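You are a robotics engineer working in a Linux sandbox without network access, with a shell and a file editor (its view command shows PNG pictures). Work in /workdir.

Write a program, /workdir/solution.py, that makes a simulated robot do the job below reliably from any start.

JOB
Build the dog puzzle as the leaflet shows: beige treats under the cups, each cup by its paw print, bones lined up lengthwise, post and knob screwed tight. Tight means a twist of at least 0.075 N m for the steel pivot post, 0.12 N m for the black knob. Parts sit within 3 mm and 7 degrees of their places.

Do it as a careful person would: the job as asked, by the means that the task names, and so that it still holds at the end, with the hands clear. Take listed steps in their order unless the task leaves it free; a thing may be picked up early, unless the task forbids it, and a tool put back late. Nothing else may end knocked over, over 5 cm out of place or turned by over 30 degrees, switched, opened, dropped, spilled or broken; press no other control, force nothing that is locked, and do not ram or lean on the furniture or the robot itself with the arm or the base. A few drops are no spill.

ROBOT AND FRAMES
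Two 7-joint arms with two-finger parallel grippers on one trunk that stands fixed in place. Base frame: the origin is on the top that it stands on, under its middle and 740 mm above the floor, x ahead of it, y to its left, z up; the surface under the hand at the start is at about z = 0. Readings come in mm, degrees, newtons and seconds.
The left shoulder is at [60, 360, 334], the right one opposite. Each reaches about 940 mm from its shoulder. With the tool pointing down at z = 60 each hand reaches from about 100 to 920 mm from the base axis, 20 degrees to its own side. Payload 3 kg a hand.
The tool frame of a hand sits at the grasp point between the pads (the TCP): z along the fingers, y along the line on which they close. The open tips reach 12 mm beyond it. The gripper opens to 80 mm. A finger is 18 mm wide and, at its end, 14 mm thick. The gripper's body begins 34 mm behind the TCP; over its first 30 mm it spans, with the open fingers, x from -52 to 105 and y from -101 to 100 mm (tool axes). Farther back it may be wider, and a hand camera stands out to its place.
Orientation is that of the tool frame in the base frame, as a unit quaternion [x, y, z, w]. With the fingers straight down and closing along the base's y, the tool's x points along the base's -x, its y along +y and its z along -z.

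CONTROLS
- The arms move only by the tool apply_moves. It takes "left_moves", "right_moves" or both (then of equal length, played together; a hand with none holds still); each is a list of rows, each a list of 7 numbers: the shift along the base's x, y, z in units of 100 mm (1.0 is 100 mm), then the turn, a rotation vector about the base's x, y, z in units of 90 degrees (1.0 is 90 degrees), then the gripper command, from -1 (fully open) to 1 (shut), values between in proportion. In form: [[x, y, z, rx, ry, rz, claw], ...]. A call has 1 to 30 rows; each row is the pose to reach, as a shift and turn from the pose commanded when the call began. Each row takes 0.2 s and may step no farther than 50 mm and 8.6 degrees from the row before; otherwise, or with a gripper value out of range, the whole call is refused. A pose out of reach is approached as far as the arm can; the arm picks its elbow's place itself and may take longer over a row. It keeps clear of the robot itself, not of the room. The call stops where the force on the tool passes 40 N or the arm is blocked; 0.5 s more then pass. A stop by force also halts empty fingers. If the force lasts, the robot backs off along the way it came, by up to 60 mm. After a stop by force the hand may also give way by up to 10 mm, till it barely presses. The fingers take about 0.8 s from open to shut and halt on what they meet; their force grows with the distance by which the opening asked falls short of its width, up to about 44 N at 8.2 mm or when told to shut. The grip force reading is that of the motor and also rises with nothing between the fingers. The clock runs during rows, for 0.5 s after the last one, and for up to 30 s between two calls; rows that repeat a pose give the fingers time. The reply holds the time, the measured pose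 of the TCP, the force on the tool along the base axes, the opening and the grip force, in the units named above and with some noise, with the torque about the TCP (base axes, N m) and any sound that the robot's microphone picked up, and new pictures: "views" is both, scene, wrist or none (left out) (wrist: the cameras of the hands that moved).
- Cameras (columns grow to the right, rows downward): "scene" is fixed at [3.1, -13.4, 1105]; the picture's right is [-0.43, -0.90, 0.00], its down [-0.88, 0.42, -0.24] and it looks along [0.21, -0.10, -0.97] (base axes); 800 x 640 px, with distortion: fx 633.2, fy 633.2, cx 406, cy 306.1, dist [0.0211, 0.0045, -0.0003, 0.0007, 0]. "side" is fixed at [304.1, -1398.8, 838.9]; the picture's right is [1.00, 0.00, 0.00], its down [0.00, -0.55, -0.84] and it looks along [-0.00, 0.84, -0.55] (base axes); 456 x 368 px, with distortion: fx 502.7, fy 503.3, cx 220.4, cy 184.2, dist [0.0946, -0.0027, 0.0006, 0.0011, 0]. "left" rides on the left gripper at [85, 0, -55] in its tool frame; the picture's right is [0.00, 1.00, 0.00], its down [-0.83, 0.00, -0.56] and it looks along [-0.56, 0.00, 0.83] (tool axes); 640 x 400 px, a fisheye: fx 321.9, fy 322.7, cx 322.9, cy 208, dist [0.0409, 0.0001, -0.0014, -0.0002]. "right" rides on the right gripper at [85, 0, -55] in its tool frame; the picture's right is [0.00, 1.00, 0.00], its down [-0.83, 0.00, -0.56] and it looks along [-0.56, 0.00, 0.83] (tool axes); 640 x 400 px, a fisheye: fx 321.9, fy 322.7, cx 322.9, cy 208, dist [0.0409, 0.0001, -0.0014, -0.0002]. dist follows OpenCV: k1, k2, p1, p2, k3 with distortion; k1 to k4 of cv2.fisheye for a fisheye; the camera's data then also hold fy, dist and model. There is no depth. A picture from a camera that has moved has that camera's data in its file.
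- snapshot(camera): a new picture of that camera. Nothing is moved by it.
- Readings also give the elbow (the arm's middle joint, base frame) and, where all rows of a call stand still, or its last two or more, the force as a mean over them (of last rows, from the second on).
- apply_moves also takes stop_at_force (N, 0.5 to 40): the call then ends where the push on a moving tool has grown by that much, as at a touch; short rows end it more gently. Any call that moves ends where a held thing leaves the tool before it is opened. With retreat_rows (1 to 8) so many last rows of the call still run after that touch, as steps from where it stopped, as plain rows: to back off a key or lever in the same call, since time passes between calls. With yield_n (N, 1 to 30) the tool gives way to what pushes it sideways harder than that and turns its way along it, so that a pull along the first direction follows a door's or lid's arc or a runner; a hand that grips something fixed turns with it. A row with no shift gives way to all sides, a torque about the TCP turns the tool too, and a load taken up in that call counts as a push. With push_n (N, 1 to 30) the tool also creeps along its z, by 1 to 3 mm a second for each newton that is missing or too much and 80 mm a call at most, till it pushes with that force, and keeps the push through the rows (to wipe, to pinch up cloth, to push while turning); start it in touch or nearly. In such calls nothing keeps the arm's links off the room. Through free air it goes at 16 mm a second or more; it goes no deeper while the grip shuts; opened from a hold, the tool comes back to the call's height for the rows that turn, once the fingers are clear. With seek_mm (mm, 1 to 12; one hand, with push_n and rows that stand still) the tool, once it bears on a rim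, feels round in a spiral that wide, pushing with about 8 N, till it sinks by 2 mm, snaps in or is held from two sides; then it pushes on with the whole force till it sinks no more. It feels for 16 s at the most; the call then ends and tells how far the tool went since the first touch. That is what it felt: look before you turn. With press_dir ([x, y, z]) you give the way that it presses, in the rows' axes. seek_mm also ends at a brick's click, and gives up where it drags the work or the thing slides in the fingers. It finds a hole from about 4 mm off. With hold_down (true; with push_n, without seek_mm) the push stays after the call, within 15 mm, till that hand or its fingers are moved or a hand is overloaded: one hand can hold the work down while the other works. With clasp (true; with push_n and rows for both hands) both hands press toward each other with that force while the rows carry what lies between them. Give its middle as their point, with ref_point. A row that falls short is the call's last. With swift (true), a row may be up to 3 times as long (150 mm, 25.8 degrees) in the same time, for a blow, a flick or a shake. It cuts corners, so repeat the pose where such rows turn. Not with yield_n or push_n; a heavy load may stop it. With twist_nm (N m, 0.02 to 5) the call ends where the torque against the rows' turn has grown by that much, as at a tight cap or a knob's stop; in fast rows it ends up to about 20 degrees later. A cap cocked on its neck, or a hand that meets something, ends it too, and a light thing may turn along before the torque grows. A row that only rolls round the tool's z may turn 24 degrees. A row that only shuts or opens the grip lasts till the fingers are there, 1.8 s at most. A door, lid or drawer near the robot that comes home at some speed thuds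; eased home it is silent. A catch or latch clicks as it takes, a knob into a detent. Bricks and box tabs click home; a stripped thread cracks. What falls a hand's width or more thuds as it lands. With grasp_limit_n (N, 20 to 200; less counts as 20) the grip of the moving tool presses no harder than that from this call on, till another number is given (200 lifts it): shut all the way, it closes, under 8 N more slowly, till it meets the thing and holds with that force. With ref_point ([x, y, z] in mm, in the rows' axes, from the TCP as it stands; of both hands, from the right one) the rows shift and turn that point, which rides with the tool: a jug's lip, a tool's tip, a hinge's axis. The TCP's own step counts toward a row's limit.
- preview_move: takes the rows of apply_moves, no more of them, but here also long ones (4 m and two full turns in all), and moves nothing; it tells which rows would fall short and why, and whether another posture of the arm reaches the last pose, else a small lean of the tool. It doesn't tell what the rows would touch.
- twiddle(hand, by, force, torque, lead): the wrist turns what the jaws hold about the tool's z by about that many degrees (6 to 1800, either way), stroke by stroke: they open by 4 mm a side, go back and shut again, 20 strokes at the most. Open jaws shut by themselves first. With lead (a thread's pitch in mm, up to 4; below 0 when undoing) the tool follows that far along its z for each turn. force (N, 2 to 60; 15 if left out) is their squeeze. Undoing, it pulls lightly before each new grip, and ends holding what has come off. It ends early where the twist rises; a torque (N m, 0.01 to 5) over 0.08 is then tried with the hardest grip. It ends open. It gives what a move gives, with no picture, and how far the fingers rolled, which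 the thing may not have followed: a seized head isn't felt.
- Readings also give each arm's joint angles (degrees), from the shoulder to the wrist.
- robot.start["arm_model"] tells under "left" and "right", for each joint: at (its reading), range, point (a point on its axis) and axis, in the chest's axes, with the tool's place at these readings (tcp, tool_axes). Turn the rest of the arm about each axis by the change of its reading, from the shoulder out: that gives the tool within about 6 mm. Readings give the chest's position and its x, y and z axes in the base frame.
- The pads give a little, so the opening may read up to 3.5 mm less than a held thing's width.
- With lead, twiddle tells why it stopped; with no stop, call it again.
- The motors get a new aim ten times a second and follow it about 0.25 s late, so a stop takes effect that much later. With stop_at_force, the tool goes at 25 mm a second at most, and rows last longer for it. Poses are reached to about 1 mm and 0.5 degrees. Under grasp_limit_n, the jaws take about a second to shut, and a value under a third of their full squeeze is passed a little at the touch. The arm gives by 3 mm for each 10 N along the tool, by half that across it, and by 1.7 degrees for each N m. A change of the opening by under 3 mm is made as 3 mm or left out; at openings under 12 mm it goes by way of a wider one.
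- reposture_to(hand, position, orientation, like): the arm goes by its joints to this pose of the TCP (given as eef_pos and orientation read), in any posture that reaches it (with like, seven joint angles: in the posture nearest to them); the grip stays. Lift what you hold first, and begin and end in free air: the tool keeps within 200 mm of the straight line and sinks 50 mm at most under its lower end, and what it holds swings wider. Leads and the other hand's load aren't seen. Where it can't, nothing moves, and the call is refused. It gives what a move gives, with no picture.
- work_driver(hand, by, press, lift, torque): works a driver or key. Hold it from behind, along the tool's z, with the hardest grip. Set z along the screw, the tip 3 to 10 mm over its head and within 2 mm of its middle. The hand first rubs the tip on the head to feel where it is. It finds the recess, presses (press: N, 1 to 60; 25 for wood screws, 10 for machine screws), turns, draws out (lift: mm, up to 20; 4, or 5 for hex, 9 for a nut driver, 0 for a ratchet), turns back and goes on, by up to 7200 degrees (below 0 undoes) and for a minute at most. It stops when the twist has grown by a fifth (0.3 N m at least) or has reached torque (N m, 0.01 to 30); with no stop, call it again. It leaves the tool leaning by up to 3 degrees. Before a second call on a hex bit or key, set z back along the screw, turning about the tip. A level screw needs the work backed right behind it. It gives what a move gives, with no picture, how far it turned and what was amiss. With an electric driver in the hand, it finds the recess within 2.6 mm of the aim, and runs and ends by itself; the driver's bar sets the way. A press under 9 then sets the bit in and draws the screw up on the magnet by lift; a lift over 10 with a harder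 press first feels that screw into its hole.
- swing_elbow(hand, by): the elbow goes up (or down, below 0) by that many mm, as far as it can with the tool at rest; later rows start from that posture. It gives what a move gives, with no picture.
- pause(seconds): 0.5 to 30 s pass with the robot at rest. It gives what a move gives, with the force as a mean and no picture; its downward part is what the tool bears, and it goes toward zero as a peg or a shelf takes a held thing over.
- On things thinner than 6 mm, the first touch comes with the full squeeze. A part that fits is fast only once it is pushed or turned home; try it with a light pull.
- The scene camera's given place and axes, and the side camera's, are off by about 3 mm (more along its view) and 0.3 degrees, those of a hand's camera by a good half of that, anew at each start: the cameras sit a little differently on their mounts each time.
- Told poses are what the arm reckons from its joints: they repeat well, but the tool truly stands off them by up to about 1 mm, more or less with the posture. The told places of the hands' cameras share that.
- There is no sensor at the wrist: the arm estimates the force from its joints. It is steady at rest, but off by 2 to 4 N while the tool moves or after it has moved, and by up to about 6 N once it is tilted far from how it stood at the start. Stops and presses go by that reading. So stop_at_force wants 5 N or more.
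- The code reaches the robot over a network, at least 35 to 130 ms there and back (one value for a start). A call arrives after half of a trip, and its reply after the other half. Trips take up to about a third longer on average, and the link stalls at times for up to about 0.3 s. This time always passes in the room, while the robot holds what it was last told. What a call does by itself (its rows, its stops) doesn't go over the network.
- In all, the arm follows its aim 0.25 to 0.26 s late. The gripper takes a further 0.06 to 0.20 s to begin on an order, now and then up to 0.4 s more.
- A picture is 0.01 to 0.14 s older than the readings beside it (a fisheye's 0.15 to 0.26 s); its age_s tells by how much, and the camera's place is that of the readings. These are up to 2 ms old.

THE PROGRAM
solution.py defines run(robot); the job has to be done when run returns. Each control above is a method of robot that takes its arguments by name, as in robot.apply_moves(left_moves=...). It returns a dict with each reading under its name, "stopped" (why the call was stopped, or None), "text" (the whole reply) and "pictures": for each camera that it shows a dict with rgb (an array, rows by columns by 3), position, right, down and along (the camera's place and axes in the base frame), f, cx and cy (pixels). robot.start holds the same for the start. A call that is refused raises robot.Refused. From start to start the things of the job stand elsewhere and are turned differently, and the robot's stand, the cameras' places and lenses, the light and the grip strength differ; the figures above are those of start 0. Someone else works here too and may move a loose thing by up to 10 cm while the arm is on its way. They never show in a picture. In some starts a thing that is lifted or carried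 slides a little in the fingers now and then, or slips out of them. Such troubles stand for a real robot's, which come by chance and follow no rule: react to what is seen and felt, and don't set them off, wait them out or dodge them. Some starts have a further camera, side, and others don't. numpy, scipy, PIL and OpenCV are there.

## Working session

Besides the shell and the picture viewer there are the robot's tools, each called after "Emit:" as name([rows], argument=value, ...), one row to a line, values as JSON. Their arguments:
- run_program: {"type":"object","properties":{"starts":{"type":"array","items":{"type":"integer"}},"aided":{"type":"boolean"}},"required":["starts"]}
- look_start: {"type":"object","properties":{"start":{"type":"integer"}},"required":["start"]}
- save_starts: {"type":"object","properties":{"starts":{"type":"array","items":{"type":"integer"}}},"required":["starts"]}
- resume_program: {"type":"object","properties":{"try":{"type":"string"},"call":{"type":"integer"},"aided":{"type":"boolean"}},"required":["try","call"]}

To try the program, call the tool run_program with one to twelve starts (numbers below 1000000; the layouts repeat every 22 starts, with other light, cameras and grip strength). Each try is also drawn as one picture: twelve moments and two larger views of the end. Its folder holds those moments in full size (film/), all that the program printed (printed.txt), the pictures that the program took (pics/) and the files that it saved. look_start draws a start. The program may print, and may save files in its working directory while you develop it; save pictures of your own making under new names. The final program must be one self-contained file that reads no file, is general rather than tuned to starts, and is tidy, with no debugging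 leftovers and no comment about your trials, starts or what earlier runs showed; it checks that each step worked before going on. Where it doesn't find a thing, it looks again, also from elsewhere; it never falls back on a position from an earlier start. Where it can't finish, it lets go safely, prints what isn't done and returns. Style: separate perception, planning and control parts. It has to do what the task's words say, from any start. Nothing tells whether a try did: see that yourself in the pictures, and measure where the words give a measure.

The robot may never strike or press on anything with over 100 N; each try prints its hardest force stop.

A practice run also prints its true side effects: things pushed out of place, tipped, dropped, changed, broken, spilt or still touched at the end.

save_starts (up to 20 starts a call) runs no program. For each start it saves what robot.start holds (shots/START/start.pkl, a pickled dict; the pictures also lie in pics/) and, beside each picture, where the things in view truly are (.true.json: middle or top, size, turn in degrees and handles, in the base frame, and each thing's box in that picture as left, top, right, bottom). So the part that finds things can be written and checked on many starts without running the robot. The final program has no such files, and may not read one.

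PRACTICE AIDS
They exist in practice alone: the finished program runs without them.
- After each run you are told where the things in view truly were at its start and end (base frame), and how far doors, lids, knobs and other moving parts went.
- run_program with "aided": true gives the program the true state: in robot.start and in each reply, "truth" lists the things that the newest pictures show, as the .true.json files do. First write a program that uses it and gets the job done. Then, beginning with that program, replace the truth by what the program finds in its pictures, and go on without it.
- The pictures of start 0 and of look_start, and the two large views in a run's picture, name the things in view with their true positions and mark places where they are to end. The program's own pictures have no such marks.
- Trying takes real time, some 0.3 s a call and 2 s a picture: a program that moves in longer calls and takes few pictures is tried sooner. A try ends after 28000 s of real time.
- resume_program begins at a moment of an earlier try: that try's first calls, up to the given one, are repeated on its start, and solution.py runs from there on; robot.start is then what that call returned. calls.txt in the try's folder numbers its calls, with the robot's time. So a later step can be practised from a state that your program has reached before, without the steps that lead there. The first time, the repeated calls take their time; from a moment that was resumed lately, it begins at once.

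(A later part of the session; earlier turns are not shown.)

```bash
cd /workdir && head -c 29000 src/f_job.py
```

```text
# =============================================================================
# The job
# =============================================================================

POST_SHAFT = Turned([(6, 28.3), *POST.shape.profile[3:]])       # what shows of it above its block
TREAT_TOP = Turned(TREAT.profile[-2:])                          # what shows of it in its seat
LOWEST_OVER_POST = POST_TOP - 44        # for the finger tips, before the palm comes near the post
SURVEY_PLACES = np.array([[(400, 230, 420), (400, -230, 420)], [(530, 310, 400), (530, -300, 400)]], float)
ATTEMPTS = 6


@dataclass
class Seat:
    """A place in the puzzle.  Its heights are those of the part's foot over the table."""
    kind: Kind
    base: Kind          # the board, or the bone with the pocket
    spot: tuple         # in the base's axes
    entry: float        # where the part could first touch something
    release: float      # where it is let go
    rest: float         # where it comes to lie
    torque: float = 0.0

    def pose(self, z, base_pose):
        top = self.base.shape.height
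        return upright(carry(base_pose, (*self.spot, top)) + (z - base_pose[2, 3] - top) * UP, yaw_of(base_pose))


def leaflet_steps(cups):
    """The seats in the leaflet's order."""
    def over_post(kind, rest):
        return Seat(kind, BOARD, (0, 0), POST_TOP, max(rest, LOWEST_OVER_POST - kind.tip_height), rest)

    def pockets(bone, top):
        return [Seat(BROWN, bone, pocket, top, top + 2.3 - BROWN.tip_height, top - 16) for pocket in POCKETS]

    return [*(Seat(BEIGE, BOARD, well, BOARD_TOP, BOARD_TOP + 1.5 - BEIGE.tip_height, 14.5) for well in WELLS),
            *(Seat(cup, BOARD, well, BOARD_TOP, 23, 23) for well, cup in zip(WELLS, cups)),
            Seat(POST, BOARD, (0, 0), BOARD_TOP, 21.8, 18.1, torque=0.14),
            over_post(SPACER, 30.5),
            over_post(ORANGE, 45), *pockets(ORANGE, 65),
            over_post(TEAL, 66), *pockets(TEAL, 86),
            over_post(WHITE, 87.5),
            over_post(COLLAR, 102),
            Seat(KNOB, BOARD, (0, 0), POST_TOP, 125.5, 118.2, torque=0.2)]


@dataclass
class Load:
    """A part in a hand, with its pose in the tool's axes and the place where it can be put aside."""
    kind: Kind
    arm: Arm
    grip: Grip
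    hold: np.ndarray
    aside: Station

    @property
    def part(self):
        return Part(self.kind, self.hold)

    def tool_for(self, pose):
        """The tool's pose that brings the part to this pose, with the hand headed as it is now."""
        turn = heading(self.arm.aim) - heading(pose @ inverse(self.hold))
        return pose @ upright((0, 0, 0), 180 * np.round(turn / 180) if self.kind.shape.period else turn) @ inverse(self.hold)


class Builder:
    """Finds the parts and fits them, one after the other."""

    def __init__(self, robot):
        self.body = Body(robot)
        self.arms = self.body.arms
        self.world = self.planner = self.cups = self.load = self.setback = None
        self.searches = 0

    # --- Looking over the table ----------------------------------------------

    def look_from(self, places, pitch=-34):
        """Both hands' views from these places high over the table, where the cameras point straight down."""
        stopped = self.body.play({arm: arm.way([tool_pose(place, 0, pitch)]) for arm, place in zip(self.arms, places)}, True)
        if stopped:
            raise Setback(f"the arms were stopped: {stopped}")
        return [arm.last_view() for arm in self.arms]

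    def survey(self, attempt):
        """Find the board, its paw prints and the loose parts."""
        self.body.play({arm: arm.way([shifted(arm.aim, (-20, 0, max(0, 420 - arm.aim[2, 3])))]) for arm in self.arms})
        aside = lifted(circle(40 * bool(attempt), ATTEMPTS), 0)[attempt]
        views = [view for places in SURVEY_PLACES for view in self.look_from(places + aside)]
        boards = [part for view in views for part in sight(view, BOARD)]
        if not boards:
            raise Setback("the board isn't in sight")
        board = max(boards, key=lambda part: part.score).pose
        self.world = World(board, *find_surroundings(views, board))
        self.planner = Planner(self.world, self.arms)
        for arm in self.arms:
            arm.swing([arm.parked_posture], PARKED[arm.side])
        close_views = []
        for k, arm in enumerate(self.arms):
            close_views += self.calibrate_camera(arm)
            for view in views[k::2]:
                view.remount(arm.mount)
        self.cups = read_paws(close_views, self.world.board.pose)
        for view in views:
            self.world.observe(view)

    def calibrate_camera(self, arm):
        """Look at the board with the wrist at three turns; that tells how the camera truly sits."""
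        shoulder = arm.kinematics.shoulder[:2]
        outward = origin(self.world.board.pose)[:2] - shoulder
        place = shoulder + unit(outward) * np.clip(length(outward), 350, 700)
        bearing = np.degrees(np.arctan2(outward[1], outward[0])) + (45 if arm.side == "right" else -45)
        views = []
        for turn in (-110, 0, 110):
            self.travel(arm, tool_pose((*place, 230), bearing + turn))
            views.append(arm.look())
        fit = calibrate(views, self.world.board.pose)
        note("calib", arm.side, views[0].mount, fit.support, origin(fit.pose), yaw_of(fit.pose))
        if fit.support < 0.6:
            raise Setback("the board isn't where it seemed to be")
        arm.mount = views[0].mount
        self.world.move(self.world.board, fit.pose)
        return views

    def past_load(self, view):
        return view.without([carry(self.load.arm.pose, self.load.part.skin)] if self.load else [])

    def look_at(self, spot, height):
        """A view of a spot on the table in a list, which is empty if no arm can get over it."""
        for arm, stance in self.planner.lookouts(spot, height):
            self.travel(arm, stance.tool, stance.posture)
            return [self.past_load(arm.look())]
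        return []

    def locate(self, view, base):
        """Measure the board, or a bone on it, in a close view."""
        others = [part.skin for part in self.world.parts() if part is not base and part.skin[:, 2].max() > base.skin[:, 2].max()]
        view, shape = view.without(others), PRINTED_BOARD if base.kind is BOARD else base.kind.shape
        fit = measure_base(view, shape, base.pose)
        note("base", base.kind.name, origin(fit.pose) - origin(base.pose), yaw_of(fit.pose) - yaw_of(base.pose), fit.support, fit.shown)
        if fit.support < 0.5:
            raise Displaced(f"the {base.kind.name} isn't where it was")
        self.world.move(base, fit.pose)
        return fit.pose

    def find_board(self):
        """Look for the board from high above, with an empty hand."""
        if self.load:
            self.put_aside()
        board = self.world.board
        for view in self.look_at(origin(board.pose)[:2], 320):
            for seen in sight(view, BOARD)[:1]:
                turn = 180 * np.round((yaw_of(board.pose) - yaw_of(seen.pose)) / 180)
                self.world.move(board, seen.pose @ upright((0, 0, 0), turn))
                self.locate(view, board)
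            self.world.observe(view, around(board.pose, 350))

    def find(self, kind):
        """The loose parts of a kind.  If none is known, the table is searched, from where the hand is outward."""
        if not self.world.best(kind):
            hand = min((arm.pose for arm in self.arms), key=lambda pose: pose[2, 3])
            spots = lattice((170, 400, 600), self.world.board.pose[1, 3] + np.arange(-500, 501, 250))
            self.searches += 1
            self.world.strays |= {kind} & set(LOOSE_KINDS)
            spots = spots + circle(50, 3)[self.searches % 3]
            for spot in [origin(hand)[:2], *sorted(spots, key=lambda spot: length(spot - origin(hand)[:2]))]:
                for view in self.look_at(spot, 240):
                    self.world.observe(view, around(frame((*spot, 0)), 300))
                note("search", kind.name, spot, [origin(p.pose) for p in self.world.best(kind)])
                if self.world.best(kind):
                    break
            else:
                raise Setback(f"no {kind.name} is in sight")
        return self.world.best(kind)

    # --- Getting about -------------------------------------------------------

    def travel(self, arm, goal, posture=None, ignoring=()):
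        """Bring a hand to a pose, with the other arm parked.  Where the robot declines a way, a wider one is tried."""
        for other in self.arms:
            if other is not arm and not other.parked and goal is not PARKED[arm.side]:
                self.park(other)
        posture = arm.kinematics.solve(goal[None])[0] if posture is None else posture
        load = self.load.part if self.load and self.load.arm is arm else None
        for detour in (0, 50, 110, 200):
            route = plan_route(arm, arm.joints, posture, self.planner.obstacles(*ignoring), arm.width, load, detour)
            if route is None:
                break
            with contextlib.suppress(Declined):
                return arm.swing(route, goal)
        raise Setback(f"the {arm.side} arm has no clear way")

    def hover(self, arm, stance):
        """Bring a hand over its stance.  A stance that it can't get to isn't planned again."""
        try:
            self.travel(arm, raised(stance.tool, HOVER), stance.posture)
        except Setback as setback:
            self.planner.failed += [(arm, stance.tool)] * (not isinstance(setback, Dropped))
            raise

    def descend(self, arm, goal, via, look=False):
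        """Bring a hovering hand down to a pose, where nothing should be in the way."""
        if arm.feel(via, goal, step=5, force=9, look=look):
            self.planner.failed.append((arm, goal))
            raise Setback(f"the {arm.side} hand was held up on its way down")

    def park(self, arm):
        self.travel(arm, PARKED[arm.side], arm.parked_posture)

    # --- Taking a part -------------------------------------------------------

    def approach(self, target):
        """Bring a hand over the next part to take, till a close look finds it where it was expected."""
        for _ in range(10):
            errand = self.planner.errand(self.find(target.kind), target)
            expected, arm, pick = errand.part, errand.transfer.arm, errand.transfer.pick
            note("plan", expected.kind.name, origin(expected.pose), arm.side, errand.transfer.cost, heading(pick.tool), errand.transfer.grip, pick.posture, heading(errand.transfer.place.tool), "direct" if errand.station is target else origin(errand.station.pose))
            self.hover(arm, pick)
            arm.opening = Station(expected.kind, expected.pose).opening(errand.transfer.grip)
            view = arm.look()
            part = self.world.look_for(view, expected)
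            if part is None or part.kind is not expected.kind:
                continue
            grasp = self.regrasp(pick.tool, expected.pose, part)
            note("seen", origin(part.pose), part.score, apart(part.pose, expected.pose), part is expected)
            shift, turn = map(length, motion(grasp, pick.tool))
            if shift > 10 or turn > 25 or self.planner.obstacles(part).room([grasp], arm.opening, station=part)[0] < 2:
                continue
            if arm.can_reach(grasp):
                errand.part, pick.tool = part, grasp
                return errand, view
            self.planner.failed.append((arm, grasp))
        raise Setback(f"the {target.kind.name} doesn't stay put")

    @staticmethod
    def regrasp(grasp, old_pose, part):
        """The same grasp on the part where it is now."""
        turn = wrapped(yaw_of(part.pose) - yaw_of(old_pose), part.kind.shape.period) if part.kind.shape.period else 0
        return upright(origin(part.pose), turn) @ shifted(grasp, -origin(old_pose))

    def take(self, errand, view):
        """Grip the part under the hand and lift it."""
        part, arm, grip, grasp = errand.part, errand.transfer.arm, errand.transfer.grip, errand.transfer.pick.tool
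        kind, shape = part.kind, POST_SHAFT if part.kind is POST else part.kind.shape
        self.descend(arm, grasp, raised(grasp, kind.shape.height - kind.tip_height + 20), look=True)
        close = arm.last_view().without([other.skin for other in self.world.parts() if apart(other.pose, part.pose) > 15])
        pose = align([view, close], shape, part.pose, (3, 3, 0.7, 0, 0, 3 if shape.period else 0)).pose
        last = check_fit([close], shape, pose)
        note("bottom", origin(pose), last.support, last.shown, carry(inverse(arm.pose), origin(pose)))
        if last.support < (0.2 if kind.standing else 0.35) and last.shown > 0.3:
            self.planner.failed.append((arm, grasp))
            raise Setback(f"the {kind.name} isn't between the fingers")
        hold = centred(kind, inverse(arm.pose) @ pose)
        arm.set_fingers(0, kind.grip_force)
        note("grip", arm.width, arm.reading("finger_force"))
        if abs(arm.width - grip.width + 1.5) > 3.5:
            raise Setback(f"the fingers missed the {kind.name}")
        self.world.take(part)
        out = self.planner.way_out(part)
        aside = errand.station if errand.staging else Station(kind, shifted(part.pose, out), 5.0)
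        self.load = Load(kind, arm, grip.closed, hold, aside)
        if out.any():
            arm.feel(raised(arm.aim, 2), shifted(arm.aim, out + 2 * UP), step=4, force=12)
        arm.go(raised(arm.aim, 30), step=10)
        view = arm.go(raised(arm.aim, HOVER - 30), step=25, look=bool(shape.period))
        if view:
            self.check_load(view)

    def check_load(self, view):
        """See whether the load is still between the fingers, and how it is held now."""
        load = self.load
        arm, kind = load.arm, load.kind
        if arm.width < load.grip.width - 6:
            raise Dropped(f"the {kind.name} is no longer between the fingers")
        fit = measure_held(view, kind.shape, arm.pose, load.hold)
        change = inverse(arm.pose @ load.hold) @ fit.pose
        note("held", origin(change), motion(np.eye(4), change)[1], fit.support, fit.shown, arm.width)
        if fit.support > 0.4:
            load.hold = inverse(arm.pose) @ fit.pose

    # --- Setting a part down -------------------------------------------------

    def bring(self, station, stance=None):
        """Carry the load over a station and see how it is held now.  Returns the view from there."""
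        arm, grip = self.load.arm, self.load.grip
        self.hover(arm, stance or self.planner.stance([arm], station, grip, self.load.part)[1])
        view = arm.look()
        self.check_load(view)
        return self.past_load(view)

    def reach_for(self, pose):
        """The tool's pose that brings the load to this pose, if the hand can get there from where it hovers."""
        arm, kind, tool = self.load.arm, self.load.kind, self.load.tool_for(pose)
        if length(motion(arm.aim, tool)[1]) > 8 + 10 * bool(kind.shape.period):
            raise Setback(f"the {kind.name} hangs askew")
        if not arm.can_reach(tool):
            self.planner.failed.append((arm, tool))
            raise Setback(f"the place for the {kind.name} is out of reach from here")
        return tool

    def lower(self, bottom, depth, by_touch):
        """Lower the hand to a pose.  Over the last part of that way, the depth, its load may be caught; it then feels for the way in."""
        arm = self.load.arm
        self.descend(arm, raised(bottom, depth + 7), raised(bottom, depth + 20))
        for _ in range(4):
            touched = arm.feel(raised(arm.aim, bottom[2, 3] - arm.pose[2, 3] - 3 * by_touch))
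            left = arm.pose[2, 3] - bottom[2, 3]
            note("lower", touched, left, origin(arm.pose) - origin(bottom), arm.reading("wrist_force"))
            if left < np.clip(depth / 2, 3.5, 8) or not depth:
                return
            arm.seek(4, 8)
            note("seek", origin(arm.pose) - origin(bottom))
        raise Setback(f"the {self.load.kind.name} doesn't go in")

    def let_go(self, arm):
        """Open the fingers, lift the hand clear and look."""
        self.load = None
        arm.set_fingers(arm.width + 11)
        arm.go(raised(arm.aim, 30), step=12)
        return arm.go(raised(arm.aim, HOVER - 30), step=25, look=True)

    def put_aside(self):
        """Stand the load on the table, or the post in its block."""
        load = self.load
        arm, pose = load.arm, load.aside.pose
        self.bring(load.aside)
        if load.kind is POST:
            self.lower(load.tool_for(pose), BLOCK.shape.height - POST_IN_BLOCK, True)
        else:
            skin = carry(arm.aim, load.part.skin)
            self.lower(shifted(arm.aim, origin(pose) - skin.min(0) - np.ptp(skin, axis=0) * (0.5, 0.5, 0)), 0, True)
        part = Part(load.aside.kind, pose)
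        self.world.put_back(part)
        self.world.look_for(self.let_go(arm), part)

    def rake(self, errand):
        """Put the cup in the hand over a treat, and slide both out into the open."""
        arm, expected = self.load.arm, errand.quarry
        self.world.forget(expected)
        try:
            view = self.bring(errand.station, errand.transfer.place)
        finally:
            self.world.put_back(expected)
        treat = self.world.look_for(view, expected)
        if treat in (None, expected) or apart(treat.pose, expected.pose) > 6:
            return
        path = [shifted(pose, origin(treat.pose) - origin(expected.pose)) for pose in errand.path]
        first, above, *tools = np.array(path) @ inverse(path[0]) @ self.reach_for(path[0])
        note("rake", origin(treat.pose), treat.score, origin(first), origin(tools[-1]), tilt_of(path[0]))
        if not all(arm.can_reach(tool) for tool in tools):
            self.planner.failed.append((arm, first))
            raise Setback(f"the cup can't get over the {treat.kind.name} from here")
        self.descend(arm, above, first)
        arm.feel(tools[0])
        if arm.pose[2, 3] - tools[0][2, 3] > 5:
            raise Setback(f"the cup doesn't go over the {treat.kind.name}")
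        arm.feel(*tools[1:], step=4, force=12)
        end = origin(arm.pose @ self.load.hold)
        treat.pose = upright((end - 8 * unit(end - origin(path[-2]))) * (1, 1, 0))
        self.world.look_for(self.past_load(arm.go(raised(arm.aim, HOVER), step=15, look=True)), treat)

    def screw(self, arm, seat):
        """Screw the part that stands started in its thread down tight, with an upright hand.  Returns that hand's arm."""
        kind, board = seat.kind, self.world.board
        station, grip = Station(kind, seat.pose(seat.release, board.pose)), Grip(kind.grip_width, 0)
        if not self.load or abs(pitch_of(arm.aim)) > 4 or screwing_cost(arm.joints) > 12:
            if self.load:
                self.let_go(arm)
            arm, stance = self.planner.stance(self.arms, station, grip, extra=lambda stance: screwing_cost(stance.posture))
            self.hover(arm, stance)
            arm.opening = station.opening(grip)
            self.locate(arm.look(), board)
            tool = tool_pose((*origin(board.pose)[:2], stance.tool[2, 3]), heading(stance.tool))
            self.descend(arm, tool, raised(tool, kind.shape.height - kind.tip_height + 20))
        else:
            self.load = None
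            arm.set_fingers(kind.grip_width + 8)
            arm.go(tool_pose((*origin(board.pose)[:2], arm.aim[2, 3]), heading(arm.aim)), step=5)
        to_go = 360 * (seat.release - seat.rest) / THREAD_PITCH
        for _ in range(10):
            tight, turned = arm.twiddle(720, seat.torque)
            note("twiddle", tight, turned, self.body.readings["stopped"], origin(arm.pose), heading(arm.pose), arm.joints)
            to_go -= turned
            if tight and (to_go < 90 or turned < 30):       # an early stop counts only if it stays put
                return arm
        raise Setback(f"the {kind.name} doesn't come tight")

    def seated(self, seat, part, view):
        """Whether a view shows a part in its seat."""
        base, shape = self.world.built(seat.base), {TREAT: TREAT_TOP, POST.shape: POST_SHAFT}.get(seat.kind.shape, seat.kind.shape)
        pose = seat.pose(seat.rest, self.locate(view, base))
        fit = align([view], shape, pose, (2, 2, 2, 0, 0, 4 if shape.period else 0))
        note("rest", seat.kind.name, origin(fit.pose) - origin(pose), yaw_of(fit.pose) - yaw_of(pose), fit.support, fit.shown)
        if fit.support < 0.3 or apart(fit.pose, pose) > 4:
            return False
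        self.world.move(part, fit.pose)
        return True

    # --- The leaflet's steps -------------------------------------------------

    def target(self, seat):
        return Station(seat.kind, seat.pose(seat.release, self.world.built(seat.base).pose), 4.0)

    def fetch(self, seat):
        """Get a part for a seat into a hand that can bring it there."""
        for _ in range(6):
            if self.load:
                self.put_aside()
            errand, view = self.approach(self.target(seat))
            self.take(errand, view)
            if errand.quarry:
                self.rake(errand)
            elif not errand.staging:
                return
        raise Setback(f"the {seat.kind.name} can't be brought to its place")

    def put_in(self, seat, regrip):
        """Bring a part into its seat.  Returns the arm, which still holds it."""
        kind = seat.kind
        if regrip or not self.load or self.load.kind is not kind:
            self.fetch(seat)
        base_pose = self.locate(self.bring(self.target(seat)), self.world.built(seat.base))
        bottom = self.reach_for(seat.pose(seat.release, base_pose))
        by_touch = seat.release <= seat.rest or seat.torque > 0
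        if not by_touch:        # the finger tips must stop short of what is under them, however deep the part hangs
            bottom[2, 3] = seat.release + kind.tip_height + tip_drop(pitch_of(bottom))
        self.lower(bottom, seat.entry - seat.release, by_touch)
        return self.load.arm

    def recover(self, setback):
        """After a setback, lift the working hand clear and see how things lie now."""
        for arm in self.arms:
            if self.world and not arm.parked:
                if not self.load:
                    arm.set_fingers(min(max(arm.width + 10, arm.opening), FULL_OPENING))
                rises = np.linspace(np.clip(200 - arm.aim[2, 3], 0, 120), 0, 7)
                rise = next((rise for rise in rises if arm.leeway_at(raised(arm.aim, rise)) > 2), 0)
                self.body.play({arm: arm.way([raised(arm.aim, rise)], 20)})
                self.world.observe(self.past_load(arm.look()), around(arm.pose, 250))
        if isinstance(setback, Displaced):
            self.find_board()

    @contextlib.contextmanager
    def watching(self):
        """Report a setback, and note whether it has cost the load."""
        try:
            yield
        except Setback as setback:
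            print(setback)
            self.setback = setback
            if isinstance(setback, Dropped) and self.load:
                self.world.strays |= {self.load.aside.kind} & set(LOOSE_KINDS)
                self.load = None

    def persist(self, step):
        """Do a step, which is told the number of the attempt, and try it again after a setback."""
        for attempt in range(ATTEMPTS):
            with self.watching():
                return step(attempt)
            with self.watching():
                self.recover(self.setback)
        raise Setback("too many setbacks")

    def confirm(self, seat, part, view):
        """Whether a part lies in its seat.  If the view from the hand leaves a doubt, it is looked at from above."""
        with contextlib.suppress(Displaced):
            if self.seated(seat, part, view):
                return True
        return self.persist(lambda attempt: any(
            self.seated(seat, part, view) for view in self.look_at(origin(part.pose)[:2], seat.rest + 170)))

    def fit(self, seat):
        """Do one step of the leaflet."""
        arm = self.persist(lambda attempt: self.put_in(seat, attempt % 3 == 2))
        part = Part(seat.kind, seat.pose(seat.rest, self.world.built(seat.base).pose))
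        self.world.fitted.append(part)
        if seat.torque:
            arm = self.persist(lambda attempt: self.screw(arm, seat))
        if not self.confirm(seat, part, self.let_go(arm)):
            print(f"the {seat.kind.name} can't be made out in its seat")

    def withdraw(self):
        """Put down what is held and bring both hands clear."""
        with contextlib.suppress(Setback):
            self.persist(lambda attempt: self.load and self.put_aside())
        for arm in sorted(self.arms, key=lambda arm: arm.parked):
            with contextlib.suppress(Setback):
                self.persist(lambda attempt: self.world and self.park(arm))

    def build(self):
        seats = leaflet_steps(CUPS)
        try:
            self.persist(self.survey)
            seats = leaflet_steps(self.cups)
            while seats:
                self.fit(seats[0])
                seats.pop(0)
        except Setback:
            print("Not done:", ", ".join(seat.kind.name for seat in seats))
        self.withdraw()


def run(robot):
    Builder(robot).build()
```

```bash
cd /workdir && cat src/b_see.py
```

```text
# =============================================================================
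# Perception
# =============================================================================

TABLE_CHROMA = np.array([-0.13, -0.22])     # of the blue table in white light
TABLE_AREA = np.array([(-40.0, -800.0), (740.0, 800.0)])
OPPONENT = np.array([[1 / 3, 1 / 3, 1 / 3], [0.707, -0.707, 0], [0.408, 0.408, -0.816]], np.float32).T
NO_MOUNT_ERROR = np.zeros(6)
FAR = 3000.0


def sample(image, pixels):
    """The image's values at these (column, row) places; 0 outside it."""
    flat = np.asarray(pixels, np.float32).reshape(-1, 2)
    rows = -(-len(flat) // 1024)
    grid = np.resize(flat, (max(rows, 1), 1024, 2))
    values = cv2.remap(image, grid, None, cv2.INTER_LINEAR)
    return values.reshape(-1, *image.shape[2:])[:len(flat)].reshape(*np.shape(pixels)[:-1], *image.shape[2:])


def within(values, limits, softness):
    """1 inside the limits, falling softly to 0 outside them."""
    return np.clip(np.minimum(values - limits[0], limits[1] - values) / softness + 0.5, 0, 1)


def vividness(level):
    """The share of its saturation that a colour with this pixel level keeps in a picture."""
    return np.maximum(1 - (level / 265) ** 2, 0.33)


class Colours:
    """A picture's hue and saturation, its brightness over that of the table near by, and how like the table each pixel is."""

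    def __init__(self, logs, cast, clear):
        vivid = vividness(np.exp(logs[..., 0]))
        chroma = (logs[..., 1:] - cast.astype(np.float32)) / vivid[..., None]
        self.hue = np.degrees(np.arctan2(chroma[..., 1], chroma[..., 0])) % 360
        self.saturation = length(chroma)
        self.table = within(length(chroma - TABLE_CHROMA) * np.sqrt(vivid), (-1, 0.14), 0.06).astype(np.float32) * clear
        self.light = self.over_table(logs[..., 0] - np.log(vivid) / 2)
        warmth = self.over_table(logs[..., 2])
        self.bleached = within(vivid, (-1, 0.5), 0.15) * within(self.light, (0.05, 9), 0.1) * within(warmth, (0.035, 0.5), 0.03)

    def over_table(self, image):
        small = cv2.resize(np.dstack([self.table * image, self.table]), None, fx=0.25, fy=0.25, interpolation=cv2.INTER_AREA)
        sums = (cv2.GaussianBlur(small, (0, 0), 6) + 0.02 * cv2.GaussianBlur(small, (0, 0), 25)
                + 1e-4 * small.mean((0, 1)) + 1e-8 * np.float32([image.mean() - 0.3, 1]))
        return image - cv2.resize(sums[..., 0] / sums[..., 1], image.shape[::-1])

    def likeness(self, tint):
        """For each pixel, how well it agrees with a tint, from 0 to 1."""
        like = within(self.saturation, (tint.saturation[0] or -1, tint.saturation[1]), 0.08) * within(self.light, tint.light, 0.25)
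        like = like * within(self.hue, tint.hue, 8) if tint.hue != (0, 360) else like
        return (np.maximum(like, self.bleached) * (1 - self.table) if tint.pale else like).astype(np.float32)


class View:
    """One picture: its lens, its colours, and how far each pixel sees before a known thing is in the way."""

    def __init__(self, picture, mount=NO_MOUNT_ERROR, cast=None):
        self.told = np.eye(4)
        self.told[:3, :3] = Rotation.from_matrix(
            np.array([picture["right"], picture["down"], picture["along"]]).T).as_matrix()
        self.told[:3, 3] = picture["position"]
        self.remount(mount)
        self.focal = np.array([picture["f"], picture.get("fy", picture["f"])])
        self.middle = np.array([picture["cx"], picture["cy"]])
        self.bend = np.asarray(picture.get("dist", np.zeros(5)), float)
        self.fisheye = picture.get("model") == "fisheye"
        rgb = np.asarray(picture["rgb"], np.float32)
        self.sharp = cv2.GaussianBlur(rgb, (0, 0), 0.7) @ OPPONENT
        self.logs = np.log(cv2.GaussianBlur(rgb, (0, 0), 1.0) + 6) @ OPPONENT
        self.grain = np.median(self.contrast(self.sharp[::4, 2:], self.sharp[::4, :-2]))
        self.clear = np.zeros(rgb.shape[:2], np.float32)
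        self.clear[3:-3, 3:-3] = FAR
        self.cast = cast
        self._colours = None

    def remount(self, mount):
        """Correct the camera's told place by a shift and a turn in its own axes."""
        self.mount = np.array(mount, float)
        self.pose = self.told @ frame(mount[:3], mount[3:])
        self.eye = origin(self.pose)

    def project(self, points):
        local = (points - self.eye) @ self.pose[:3, :3]
        radial = length(local[..., :2]) + 1e-9
        if self.fisheye:
            angle = np.arctan2(radial, local[..., 2])
            spread = angle * np.polyval([*self.bend[::-1], 1], angle ** 2)
        else:
            slope = radial / np.maximum(local[..., 2], 1)
            spread = slope * np.polyval([self.bend[1], self.bend[0], 1], np.minimum(slope ** 2, 2))
        return local[..., :2] * (spread / radial)[..., None] * self.focal + self.middle

    def scale(self, points):
        """Pixels to a millimetre at these points."""
        return self.focal[0] / length(points - self.eye)

    def screen(self, outline, distance):
        mask = cv2.fillConvexPoly(np.zeros(self.clear.shape, np.uint8), cv2.convexHull(np.rint(outline).astype(np.int32)), 1)
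        np.minimum(self.clear, distance, out=self.clear, where=mask > 0)

    def cover(self, points):
        """Rule out what lies behind the solid that these points span."""
        ahead = points[(points - self.eye) @ self.pose[:3, 2] > 1]
        if len(ahead) > 2:
            self.screen(self.project(ahead), length(ahead - self.eye).min() - 15)

    def cover_balls(self, middles, radii):
        for middle, radius in zip(middles, radii):
            if (middle - self.eye) @ self.pose[:3, 2] > radius:
                self.screen(circle(1.1 * radius * self.scale(middle) + 2, 16, self.project(middle)),
                            length(middle - self.eye) - radius)

    def without(self, solids):
        """This view with what lies behind these solids ruled out."""
        view = copy.copy(self)
        view.clear = self.clear.copy()
        for points in solids:
            view.cover(points)
        return view

    def shows(self, points):
        return sample(self.clear, np.rint(self.project(points))) > length(points - self.eye)

    @staticmethod
    def contrast(one, other):
        level = (one[..., 0] + other[..., 0]) / 2
        return length((one - other) * (1, 1.3, 1.3)) / ((level + 20) * vividness(level))

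    def find_cast(self):
        """The camera's colour cast, told from the table in the shade, which fills most of a view from high up."""
        spots = lifted(lattice(np.arange(150, 500, 8), np.arange(-400, 400, 8)), 0)
        logs = sample(self.logs, self.project(spots[self.shows(spots)]))
        logs = logs[logs[:, 0] < np.percentile(logs[:, 0], 70)]
        casts = logs[:, 1:] - TABLE_CHROMA * vividness(np.exp(logs[:, :1]))
        return np.median(casts[casts[:, 1] < np.percentile(casts[:, 1], 70)], 0)

    @property
    def colours(self):
        if self._colours is None:
            self._colours = Colours(self.logs, self.cast, self.clear == FAR)
        return self._colours

    def plan(self, image, area, z, cell):
        """The image laid out on a level plane (x down the rows), and where that plane is in sight."""
        xs, ys = (np.arange(low, high, cell) for low, high in area.T)
        points = lifted(lattice(xs, ys), z).reshape(len(xs), len(ys), 3)
        seen = self.shows(points)
        return sample(image.astype(np.float32), self.project(points)) * seen, seen

    def find_edges(self, lines, reach):
        """Look across each line element for the nearest strong edge: its pixel, normal, offset and strength."""
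        pixels = self.project(lines[:, :3])
        normals = unit(self.project(lines[:, :3] + 0.1 * lines[:, 3:]) - pixels)[:, ::-1] * (1, -1)
        span = np.ceil(np.clip(reach * np.median(self.scale(lines[:, :3])), 2, 24))
        steps = np.arange(-span - 1.5, span + 1.6, 0.5)
        strip = sample(self.sharp, pixels[:, None] + steps[:, None] * normals[:, None])
        slope, steps = self.contrast(strip[:, 4:], strip[:, :-4]), steps[2:-2]
        peaks = (slope[:, 1:-1] >= slope[:, :-2]) & (slope[:, 1:-1] >= slope[:, 2:])
        merit = slope[:, 1:-1] * peaks * np.exp(-0.5 * (steps[1:-1] / span) ** 2)
        best = merit.argmax(1) + 1
        before, peak, after = (slope[np.arange(len(lines)), best + k] for k in (-1, 0, 1))
        offsets = steps[best] + np.clip(0.25 * (before - after) / np.minimum(before - 2 * peak + after, -1e-9), -1, 1)
        return pixels + offsets[:, None] * normals, normals, offsets, merit.max(1) / max(self.grain, 0.012)

    def visible_edges(self, shape, pose):
        """The edges of a shape that this view can show, in the shape's own axes, and their share of all."""
        lines = shape.edges(carry(inverse(pose), self.eye))
        shown = self.shows(carry(pose, lines[:, :3]))
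        return lines[shown], shown.mean()


@dataclass
class Fit:
    pose: np.ndarray
    support: float      # the share of the edges in view that the picture bears out
    shown: float        # the share of the edges that is in view


def align(views, shape, guess, slack, reaches=(3, 2, 1, 1), mount_slack=NO_MOUNT_ERROR):
    """Move a shape till its edges lie on those in the pictures.

    The slack says how far off the guess may be, along and about the shape's own
    axes.  With a mount slack, the views' common mounting error is solved for too.
    """
    sigma = np.r_[slack, mount_slack].astype(float)
    loose = np.flatnonzero(sigma)
    state, mounts = np.zeros(12), [view.mount for view in views]

    def settle(values):
        if np.any(mount_slack):
            for view, mount in zip(views, mounts):
                view.remount(mount + values[6:])
        return guess @ frame(values[:3], values[3:6])

    def misses(values):
        pose = settle(values)
        return np.concatenate([((view.project(carry(pose, points)) - found) * normals).sum(1)
                               for view, points, found, normals in matches])

    for reach in reaches:
        pose, matches, trust = settle(state), [], []
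        for view in views:
            lines, _ = view.visible_edges(shape, pose)
            if len(lines) > 5:
                found, normals, _, strength = view.find_edges(placed_lines(pose, lines), reach)
                matches.append((view, lines[:, :3], found, normals))
                trust.append(np.clip((strength - 1.5) / 6, 0, 1))
        if not matches:
            return Fit(guess, 0.0, 0.0)
        for _ in range(4):
            miss = misses(state)
            slopes = np.stack([(misses(state + 0.01 * np.eye(12)[k]) - miss) / 0.01 for k in loose], 1)
            weights = np.concatenate(trust) / (1 + (miss / max(0.6, 0.3 * reach)) ** 2)
            normal = slopes.T @ (slopes * weights[:, None]) + np.diag(sigma[loose] ** -2)
            state[loose] -= np.linalg.solve(normal, slopes.T @ (weights * miss) + state[loose] / sigma[loose] ** 2)
    return check_fit(views, shape, settle(state))


def check_fit(views, shape, pose):
    """How well the pictures bear out a shape at this pose."""
    agreeing, shares = [np.zeros(0)], []
    for view in views:
        lines, share = view.visible_edges(shape, pose)
        shares.append(share)
        if len(lines) > 5:
            lines = placed_lines(pose, lines)
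            _, _, offsets, strength = view.find_edges(lines, 1)
            agreeing.append((strength > 3) & (abs(offsets) < np.maximum(1.0, 0.6 * view.scale(lines[:, :3]))))
    agreeing = np.concatenate(agreeing)
    return Fit(pose, agreeing.sum() / max(len(agreeing), 12), float(np.mean(shares)))


def spot(view, like, kind, area, foot, most):
    """Poses in the area at which a patch of the kind's colour has the kind's outline, the best first."""
    shape = kind.shape
    cell = 1.5 if shape.radius < 40 else 3.0
    area = area + np.array([[-1], [1]]) * (shape.radius + 10)
    like, seen = view.plan(like, area, foot + shape.level, cell)
    stride = int(np.ceil(shape.radius / 12 / cell))
    seeds = np.argwhere(cv2.GaussianBlur(like, (0, 0), 8 / cell)[::stride, ::stride] > 0.15) * stride * cell + area[0]
    layers = np.dstack([like, seen.astype(np.float32)])

    def merits(guesses):
        turn = np.exp(1j * np.radians(guesses[:, 2:]))
        means = []
        for points in (shape.face, shape.halo):
            spots = turn * (points @ (1, 1j)) + ((guesses[:, :2] - area[0]) @ (1, 1j))[:, None]
            means.append(sample(layers, np.stack([spots.imag, spots.real], -1) / cell).mean(1).T)
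        (face, face_seen), (halo, halo_seen) = means
        return face / np.maximum(face_seen, 0.75) - (halo + 0.3 * (1 - halo_seen))

    if not len(seeds):
        return []
    yaws = np.arange(0, shape.period, 10) if shape.period else [0]
    guesses = np.vstack([lifted(seeds, yaw) for yaw in yaws])
    scores = np.concatenate([merits(chunk) for chunk in np.array_split(guesses, 1 + len(guesses) // 2000)])
    nudges = lattice((-1, 0, 1), (-1, 0, 1), (-1, 0, 1) if shape.period else (0,))
    found = []
    while len(found) < most and scores.max() > 0.2:
        best = guesses[scores.argmax()]
        for step in (3, 3, 2, 1, 1):
            trials = best + step * nudges
            best = trials[merits(trials).argmax()]
        found.append(Part(kind, upright((best[0], best[1], foot), best[2]), merits(best[None])[0]))
        scores[scores.argmax()] = 0
        scores[length(guesses[:, :2] - best[:2]) < 1.5 * shape.radius] = 0
    return found


def match_silhouette(view, like, shape, pose, reach):
    """Slide a convex part over its support till its silhouette covers the like pixels best.  Returns the merit and the pose."""
    rings = view.project(carry(pose, shape.rings))
    middle = carry(pose, shape.height / 2 * UP)
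    rim, span = (int(np.clip(size * view.scale(middle), 2, 50)) for size in (5, reach))
    corner = np.floor(rings.min((0, 1))).astype(int) - rim - 2
    size = np.minimum(np.ptp(rings, axis=(0, 1)).astype(int), 400) + 2 * rim + 6
    face = np.zeros(size[::-1], np.uint8)
    for piece in zip(rings, rings[1:]):
        cv2.fillConvexPoly(face, cv2.convexHull(np.rint(8 * (np.vstack(piece) - corner)).astype(np.int32)), 1, shift=3)
    halo = (cv2.distanceTransform(1 - face, cv2.DIST_L2, 3) <= rim + 1) - cv2.dilate(face, np.ones((3, 3)))
    pixels = lattice(*(np.arange(-span, count + span) for count in size[::-1]))[:, ::-1] + corner
    seen = sample(view.clear, pixels) > length(middle - view.eye)
    layers = [layer.reshape(size[::-1] + 2 * span).astype(np.float32) for layer in (sample(like, pixels) * seen, seen)]
    (inside, inside_seen), (outside, outside_seen) = (
        [cv2.matchTemplate(layer, (mask / mask.sum()).astype(np.float32), cv2.TM_CCORR) for layer in layers] for mask in (face, halo))
    _, merit, _, best = cv2.minMaxLoc(inside / np.maximum(inside_seen, 0.75) - outside - 0.3 * (1 - outside_seen))
    slopes = view.project(middle + np.eye(3)[:2]) - view.project(middle)
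    return merit, shifted(pose, (*np.linalg.solve(slopes.T, np.subtract(best, span)), 0))


def hollow(view, part):
    """Whether the middle of a round part's top is clearly darker than the ring round it."""
    middle, ring = (sample(view.logs, view.project(carry(part.pose, lifted(circle(radius), part.kind.shape.height))))
                    for radius in (2.5, 8.7))
    return ring[:, 0].mean() - middle[:, 0].mean() > 0.3


def refine(view, like, part):
    """A rough sighting, bettered by the part's silhouette and then by its edges, and scored by both."""
    kind, shape = part.kind, part.kind.shape
    slack = (5, 5, 2, 0.3, 0.3, 5) if kind is BOARD else (5, 5, 0, 0, 0, 5 if shape.period else 0)
    guesses = [(part.score, part.pose @ upright((0, 0, 0), turn)) for turn in range(0, 360 if shape.period == 360 else 1, 15)]
    for reach in (45, 15) if kind is BOARD else (10,) if shape.radius < 40 else ():
        guesses = sorted((match_silhouette(view, like, shape, pose, reach) for _, pose in guesses), key=lambda guess: -guess[0])
    fits = [(merit, align([view], shape, pose, slack, (12, 8, 5, 3, 1) if kind is BOARD else (3, 2, 1))) for merit, pose in guesses[:8]]
    merit, fit = max(fits, key=lambda pair: pair[0] * pair[1].support)
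    return Part(kind, upright((*origin(fit.pose)[:2], part.pose[2, 3]), yaw_of(fit.pose)), merit * fit.support)


def sight(view, kind, area=TABLE_AREA, foot=0.0):
    """The parts of a kind in this view, found by their colour and borne out by their edges."""
    like = view.colours.likeness(kind.tint)
    parts = [refine(view, like, part) for part in spot(view, like, kind, area, foot, kind.count + (4 if kind.shape.radius < 20 else 1))]
    parts = [part for part in parts if part.score > 0.25
             and (kind.shape.period or kind in CUPS or hollow(view, part) == bool(kind.shape.bore))]
    return sorted(parts, key=lambda part: -part.score)


def around(pose, reach):
    return origin(pose)[:2] + np.array([[-reach], [reach]])


def overlap(part, other):
    """Whether two sightings claim the same place."""
    return any(a.kind.shape.depth(carry(inverse(a.pose), origin(b.pose))[None])[0] > -5
               for a, b in ((part, other), (other, part)))


def measure_held(view, shape, tool, hold):
    """Where a part is between the fingers.  It may have slid down since it was taken, or swung about the pads."""
    slack = (0.6, 0.3, 2.5, 0.3, 1.0, 0.5 if shape.period else 0)
    fit = align([view], shape, tool @ hold, slack)
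    guesses = [tool @ hold @ frame(-6 * UP), *(tool @ frame(turn=(0, swing, 0)) @ hold for swing in (-13, -6, 6, 13))]
    others = [align([view], shape, guess, np.multiply(slack, 1.5)) for guess in guesses if fit.support < 0.5]
    return max([fit, *others], key=lambda other: other.support + 0.15 * (other is fit))


def measure_base(view, shape, pose):
    """Where the board, or a bone on it, is now.  It may have been pushed or turned a little."""
    slack = (3, 3, 1, 0.2, 0.2, 1.5)
    fit = align([view], shape, pose, slack, (5, 3, 2, 1, 1))
    guesses = [upright((0, 0, 0), turn) for turn in (-14, -6, 6, 14)] + [frame(shift) for shift in lifted(circle(8, 6), 0)]
    others = [align([view], shape, pose @ guess, slack, (5, 3, 2, 1, 1)) for guess in guesses if fit.support < 0.65]
    return max([fit, *others], key=lambda other: other.support + 0.08 * (other is fit))


def calibrate(views, board):
    """Solve for a hand camera's mounting error from views of the board at several turns of the wrist."""
    slack, mount_slack = (5, 5, 0.3, 0.3, 0.3, 3), (2, 2, 3, 0.3, 0.3, 0.3)
    pose = align(views, BARE_BOARD, board, slack, (8, 5, 3), mount_slack).pose
    pose = max((pose, pose @ upright((0, 0, 0), 180)), key=lambda pose: check_fit(views, PRINTED_BOARD, pose).support)
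    return align(views, PRINTED_BOARD, pose, slack, (2, 1, 1), mount_slack)


def read_paws(views, board):
    """The cups in the order of the wells, as the colours of the paw prints beside the wells tell."""
    gaps = np.zeros((len(PAWS), len(CUPS)))
    for view, (k, paw) in itertools.product(views, enumerate(PAWS)):
        pad = carry(board, lifted(circle(2.5, 8, paw + PAW_PAD), BOARD_TOP))
        if view.shows(pad).all():
            hue = np.median(sample(view.colours.hue, view.project(pad)))
            gaps[k] += [abs(wrapped(hue - np.mean(cup.tint.hue))) for cup in CUPS]
    order = min(itertools.permutations(range(len(CUPS))), key=lambda order: gaps[range(len(PAWS)), order].sum())
    return [CUPS[k] for k in order]


def find_surroundings(views, board):
    """The table's extent, and points on the leaflet, which leans back from where the table is lost from sight."""
    cell, area = 5.0, np.array([(150.0, -1000.0), (900.0, 1000.0)])
    xs, ys = (np.arange(low, high, cell) for low, high in area.T)
    table, seen = np.max([view.plan(view.colours.table, area, 0, cell) for view in views], 0)
    bare = cv2.morphologyEx((table > 0.5).astype(np.uint8), cv2.MORPH_OPEN, np.ones((4, 4)))
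    far_edge = xs[bare.sum(1) * cell > 200].max(initial=700)
    bare[(seen == 0) & (xs > 450)[:, None]] = 1
    corners = (carry(board, lifted(BARE_BOARD.outline, 0))[:, :2] - area[0]) / cell
    cv2.fillConvexPoly(bare, np.rint(corners[:, ::-1]).astype(np.int32), 1)
    bare = cv2.morphologyEx(bare, cv2.MORPH_CLOSE, np.ones((21, 21))) > 0
    across = np.flatnonzero(bare[xs < 450].mean(0) > 0.5)
    bare[xs < 450] = True
    foot = np.array([(xs[np.argmin(bare[:, k])] - cell, ys[k]) for k in across[3:-3:2] if not bare[xs < 680, k].all()])
    lean = np.tan(np.radians(28))
    leaflet = [lifted(foot.reshape(-1, 2) + (z * lean, 0), z) for z in np.arange(0, 275, 15)]
    return np.array([(-FAR, ys[across[0]]), (far_edge, ys[across[-1]])]), np.vstack(leaflet)


class World:
    """What is known of the table: the board, the loose parts, the fitted parts and the things round them."""

    def __init__(self, board, table, leaflet):
        self.board = Part(BOARD, board)
        self.table, self.leaflet = table, leaflet
        self.loose, self.fitted = [], []
        self.strays = set()     # the kinds that have been dropped or lost: they may lie toppled, or on the board
        self.post_in_block = True

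    def move(self, part, pose):
        """Note where a part of the puzzle is now.  The board takes the fitted parts along; the others can only turn."""
        if part is self.board:
            change = upright((*origin(pose)[:2], 0), yaw_of(pose)) @ inverse(part.pose)
            for other in (part, *self.fitted):
                other.pose = change @ other.pose
        else:
            part.pose = upright(origin(part.pose), yaw_of(pose))

    def standing_posts(self):
        return [Part(POST, raised(part.pose, POST_IN_BLOCK))
                for part in self.loose if part.kind is BLOCK and self.post_in_block]

    def parts(self):
        return [self.board, *self.fitted, *self.loose, *self.standing_posts()]

    def built(self, kind):
        return next(part for part in (self.board, *self.fitted) if part.kind is kind)

    def best(self, kind):
        """The most convincing loose parts of a kind, as many as there can be."""
        if kind is POST:
            return [Part(POST, raised(block.pose, POST_IN_BLOCK)) for block in self.best(BLOCK)]
        left = kind.count - sum(part.kind is kind for part in self.fitted)
        return sorted((part for part in self.loose if kind in (part.kind, part.kind.standing)), key=lambda part: -part.score)[:left]

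    def forget(self, part):
        self.loose = [other for other in self.loose if other is not part]

    def take(self, part):
        self.forget(part)
        self.post_in_block &= part.kind is not POST

    def put_back(self, part):
        if part.kind is POST:
            self.post_in_block = True
        else:
            self.loose.append(part)

    def look_for(self, view, expected):
        """The part that a close view shows for an expected one, or None."""
        for part in self.loose:
            part.score /= 2 if apart(part.pose, expected.pose) < 1 else 1
        self.observe(view, around(expected.pose, 130))
        self.loose = [part for part in self.loose if part.score > 0.05]
        return min(self.best(expected.kind.standing or expected.kind), key=lambda part: apart(part.pose, expected.pose), default=None)

    def sightings(self, view, area):
        """All that looks like a loose part in an area, the most convincing first."""
        view = view.without([self.leaflet, *(part.skin for part in self.fitted)])
        toppled = [lying for kind in self.strays for lying in TOPPLED.get(kind, [])]
        parts = [part for kind in (*self.strays, *toppled) if kind.tint not in (WOOD, BEIGE.tint)
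                 for part in sight(view, kind, area, BOARD_TOP) if overlap(part, self.board)]
        view = view.without([self.board.skin])
        parts += [part for kind in (*LOOSE_KINDS, *toppled) for part in sight(view, kind, area)]
        return sorted(parts, key=lambda part: -part.score)

    def observe(self, view, area=TABLE_AREA):
        """Bring the loose parts in an area up to date with a view."""
        table, seen, past = view.colours.table, [], view
        for part in self.sightings(view, area):
            behind_leaflet = length(self.leaflet[:, :2] - origin(part.pose)[:2]).min(initial=FAR) < 12
            if past.shows(part.skin).mean() > 0.3 and not behind_leaflet and not any(overlap(part, other) for other in seen):
                seen.append(part)
                past = past.without([part.skin])
        view = view.without([self.leaflet, self.board.skin, *(part.skin for part in self.fitted)])
        for old in list(self.loose):
            face = carry(old.pose, lifted(old.kind.shape.face, old.kind.shape.level))
            rivals = [new for new in seen if overlap(old, new)]
            gone = view.shows(face).mean() > 0.7 and sample(table, view.project(face)).mean() > 0.6
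            if gone or any(new.score > (0.6 if new.kind is old.kind else 0.9) * old.score for new in rivals):
                self.forget(old)
            else:
                seen = [new for new in seen if new not in rivals]
        self.loose += seen
```

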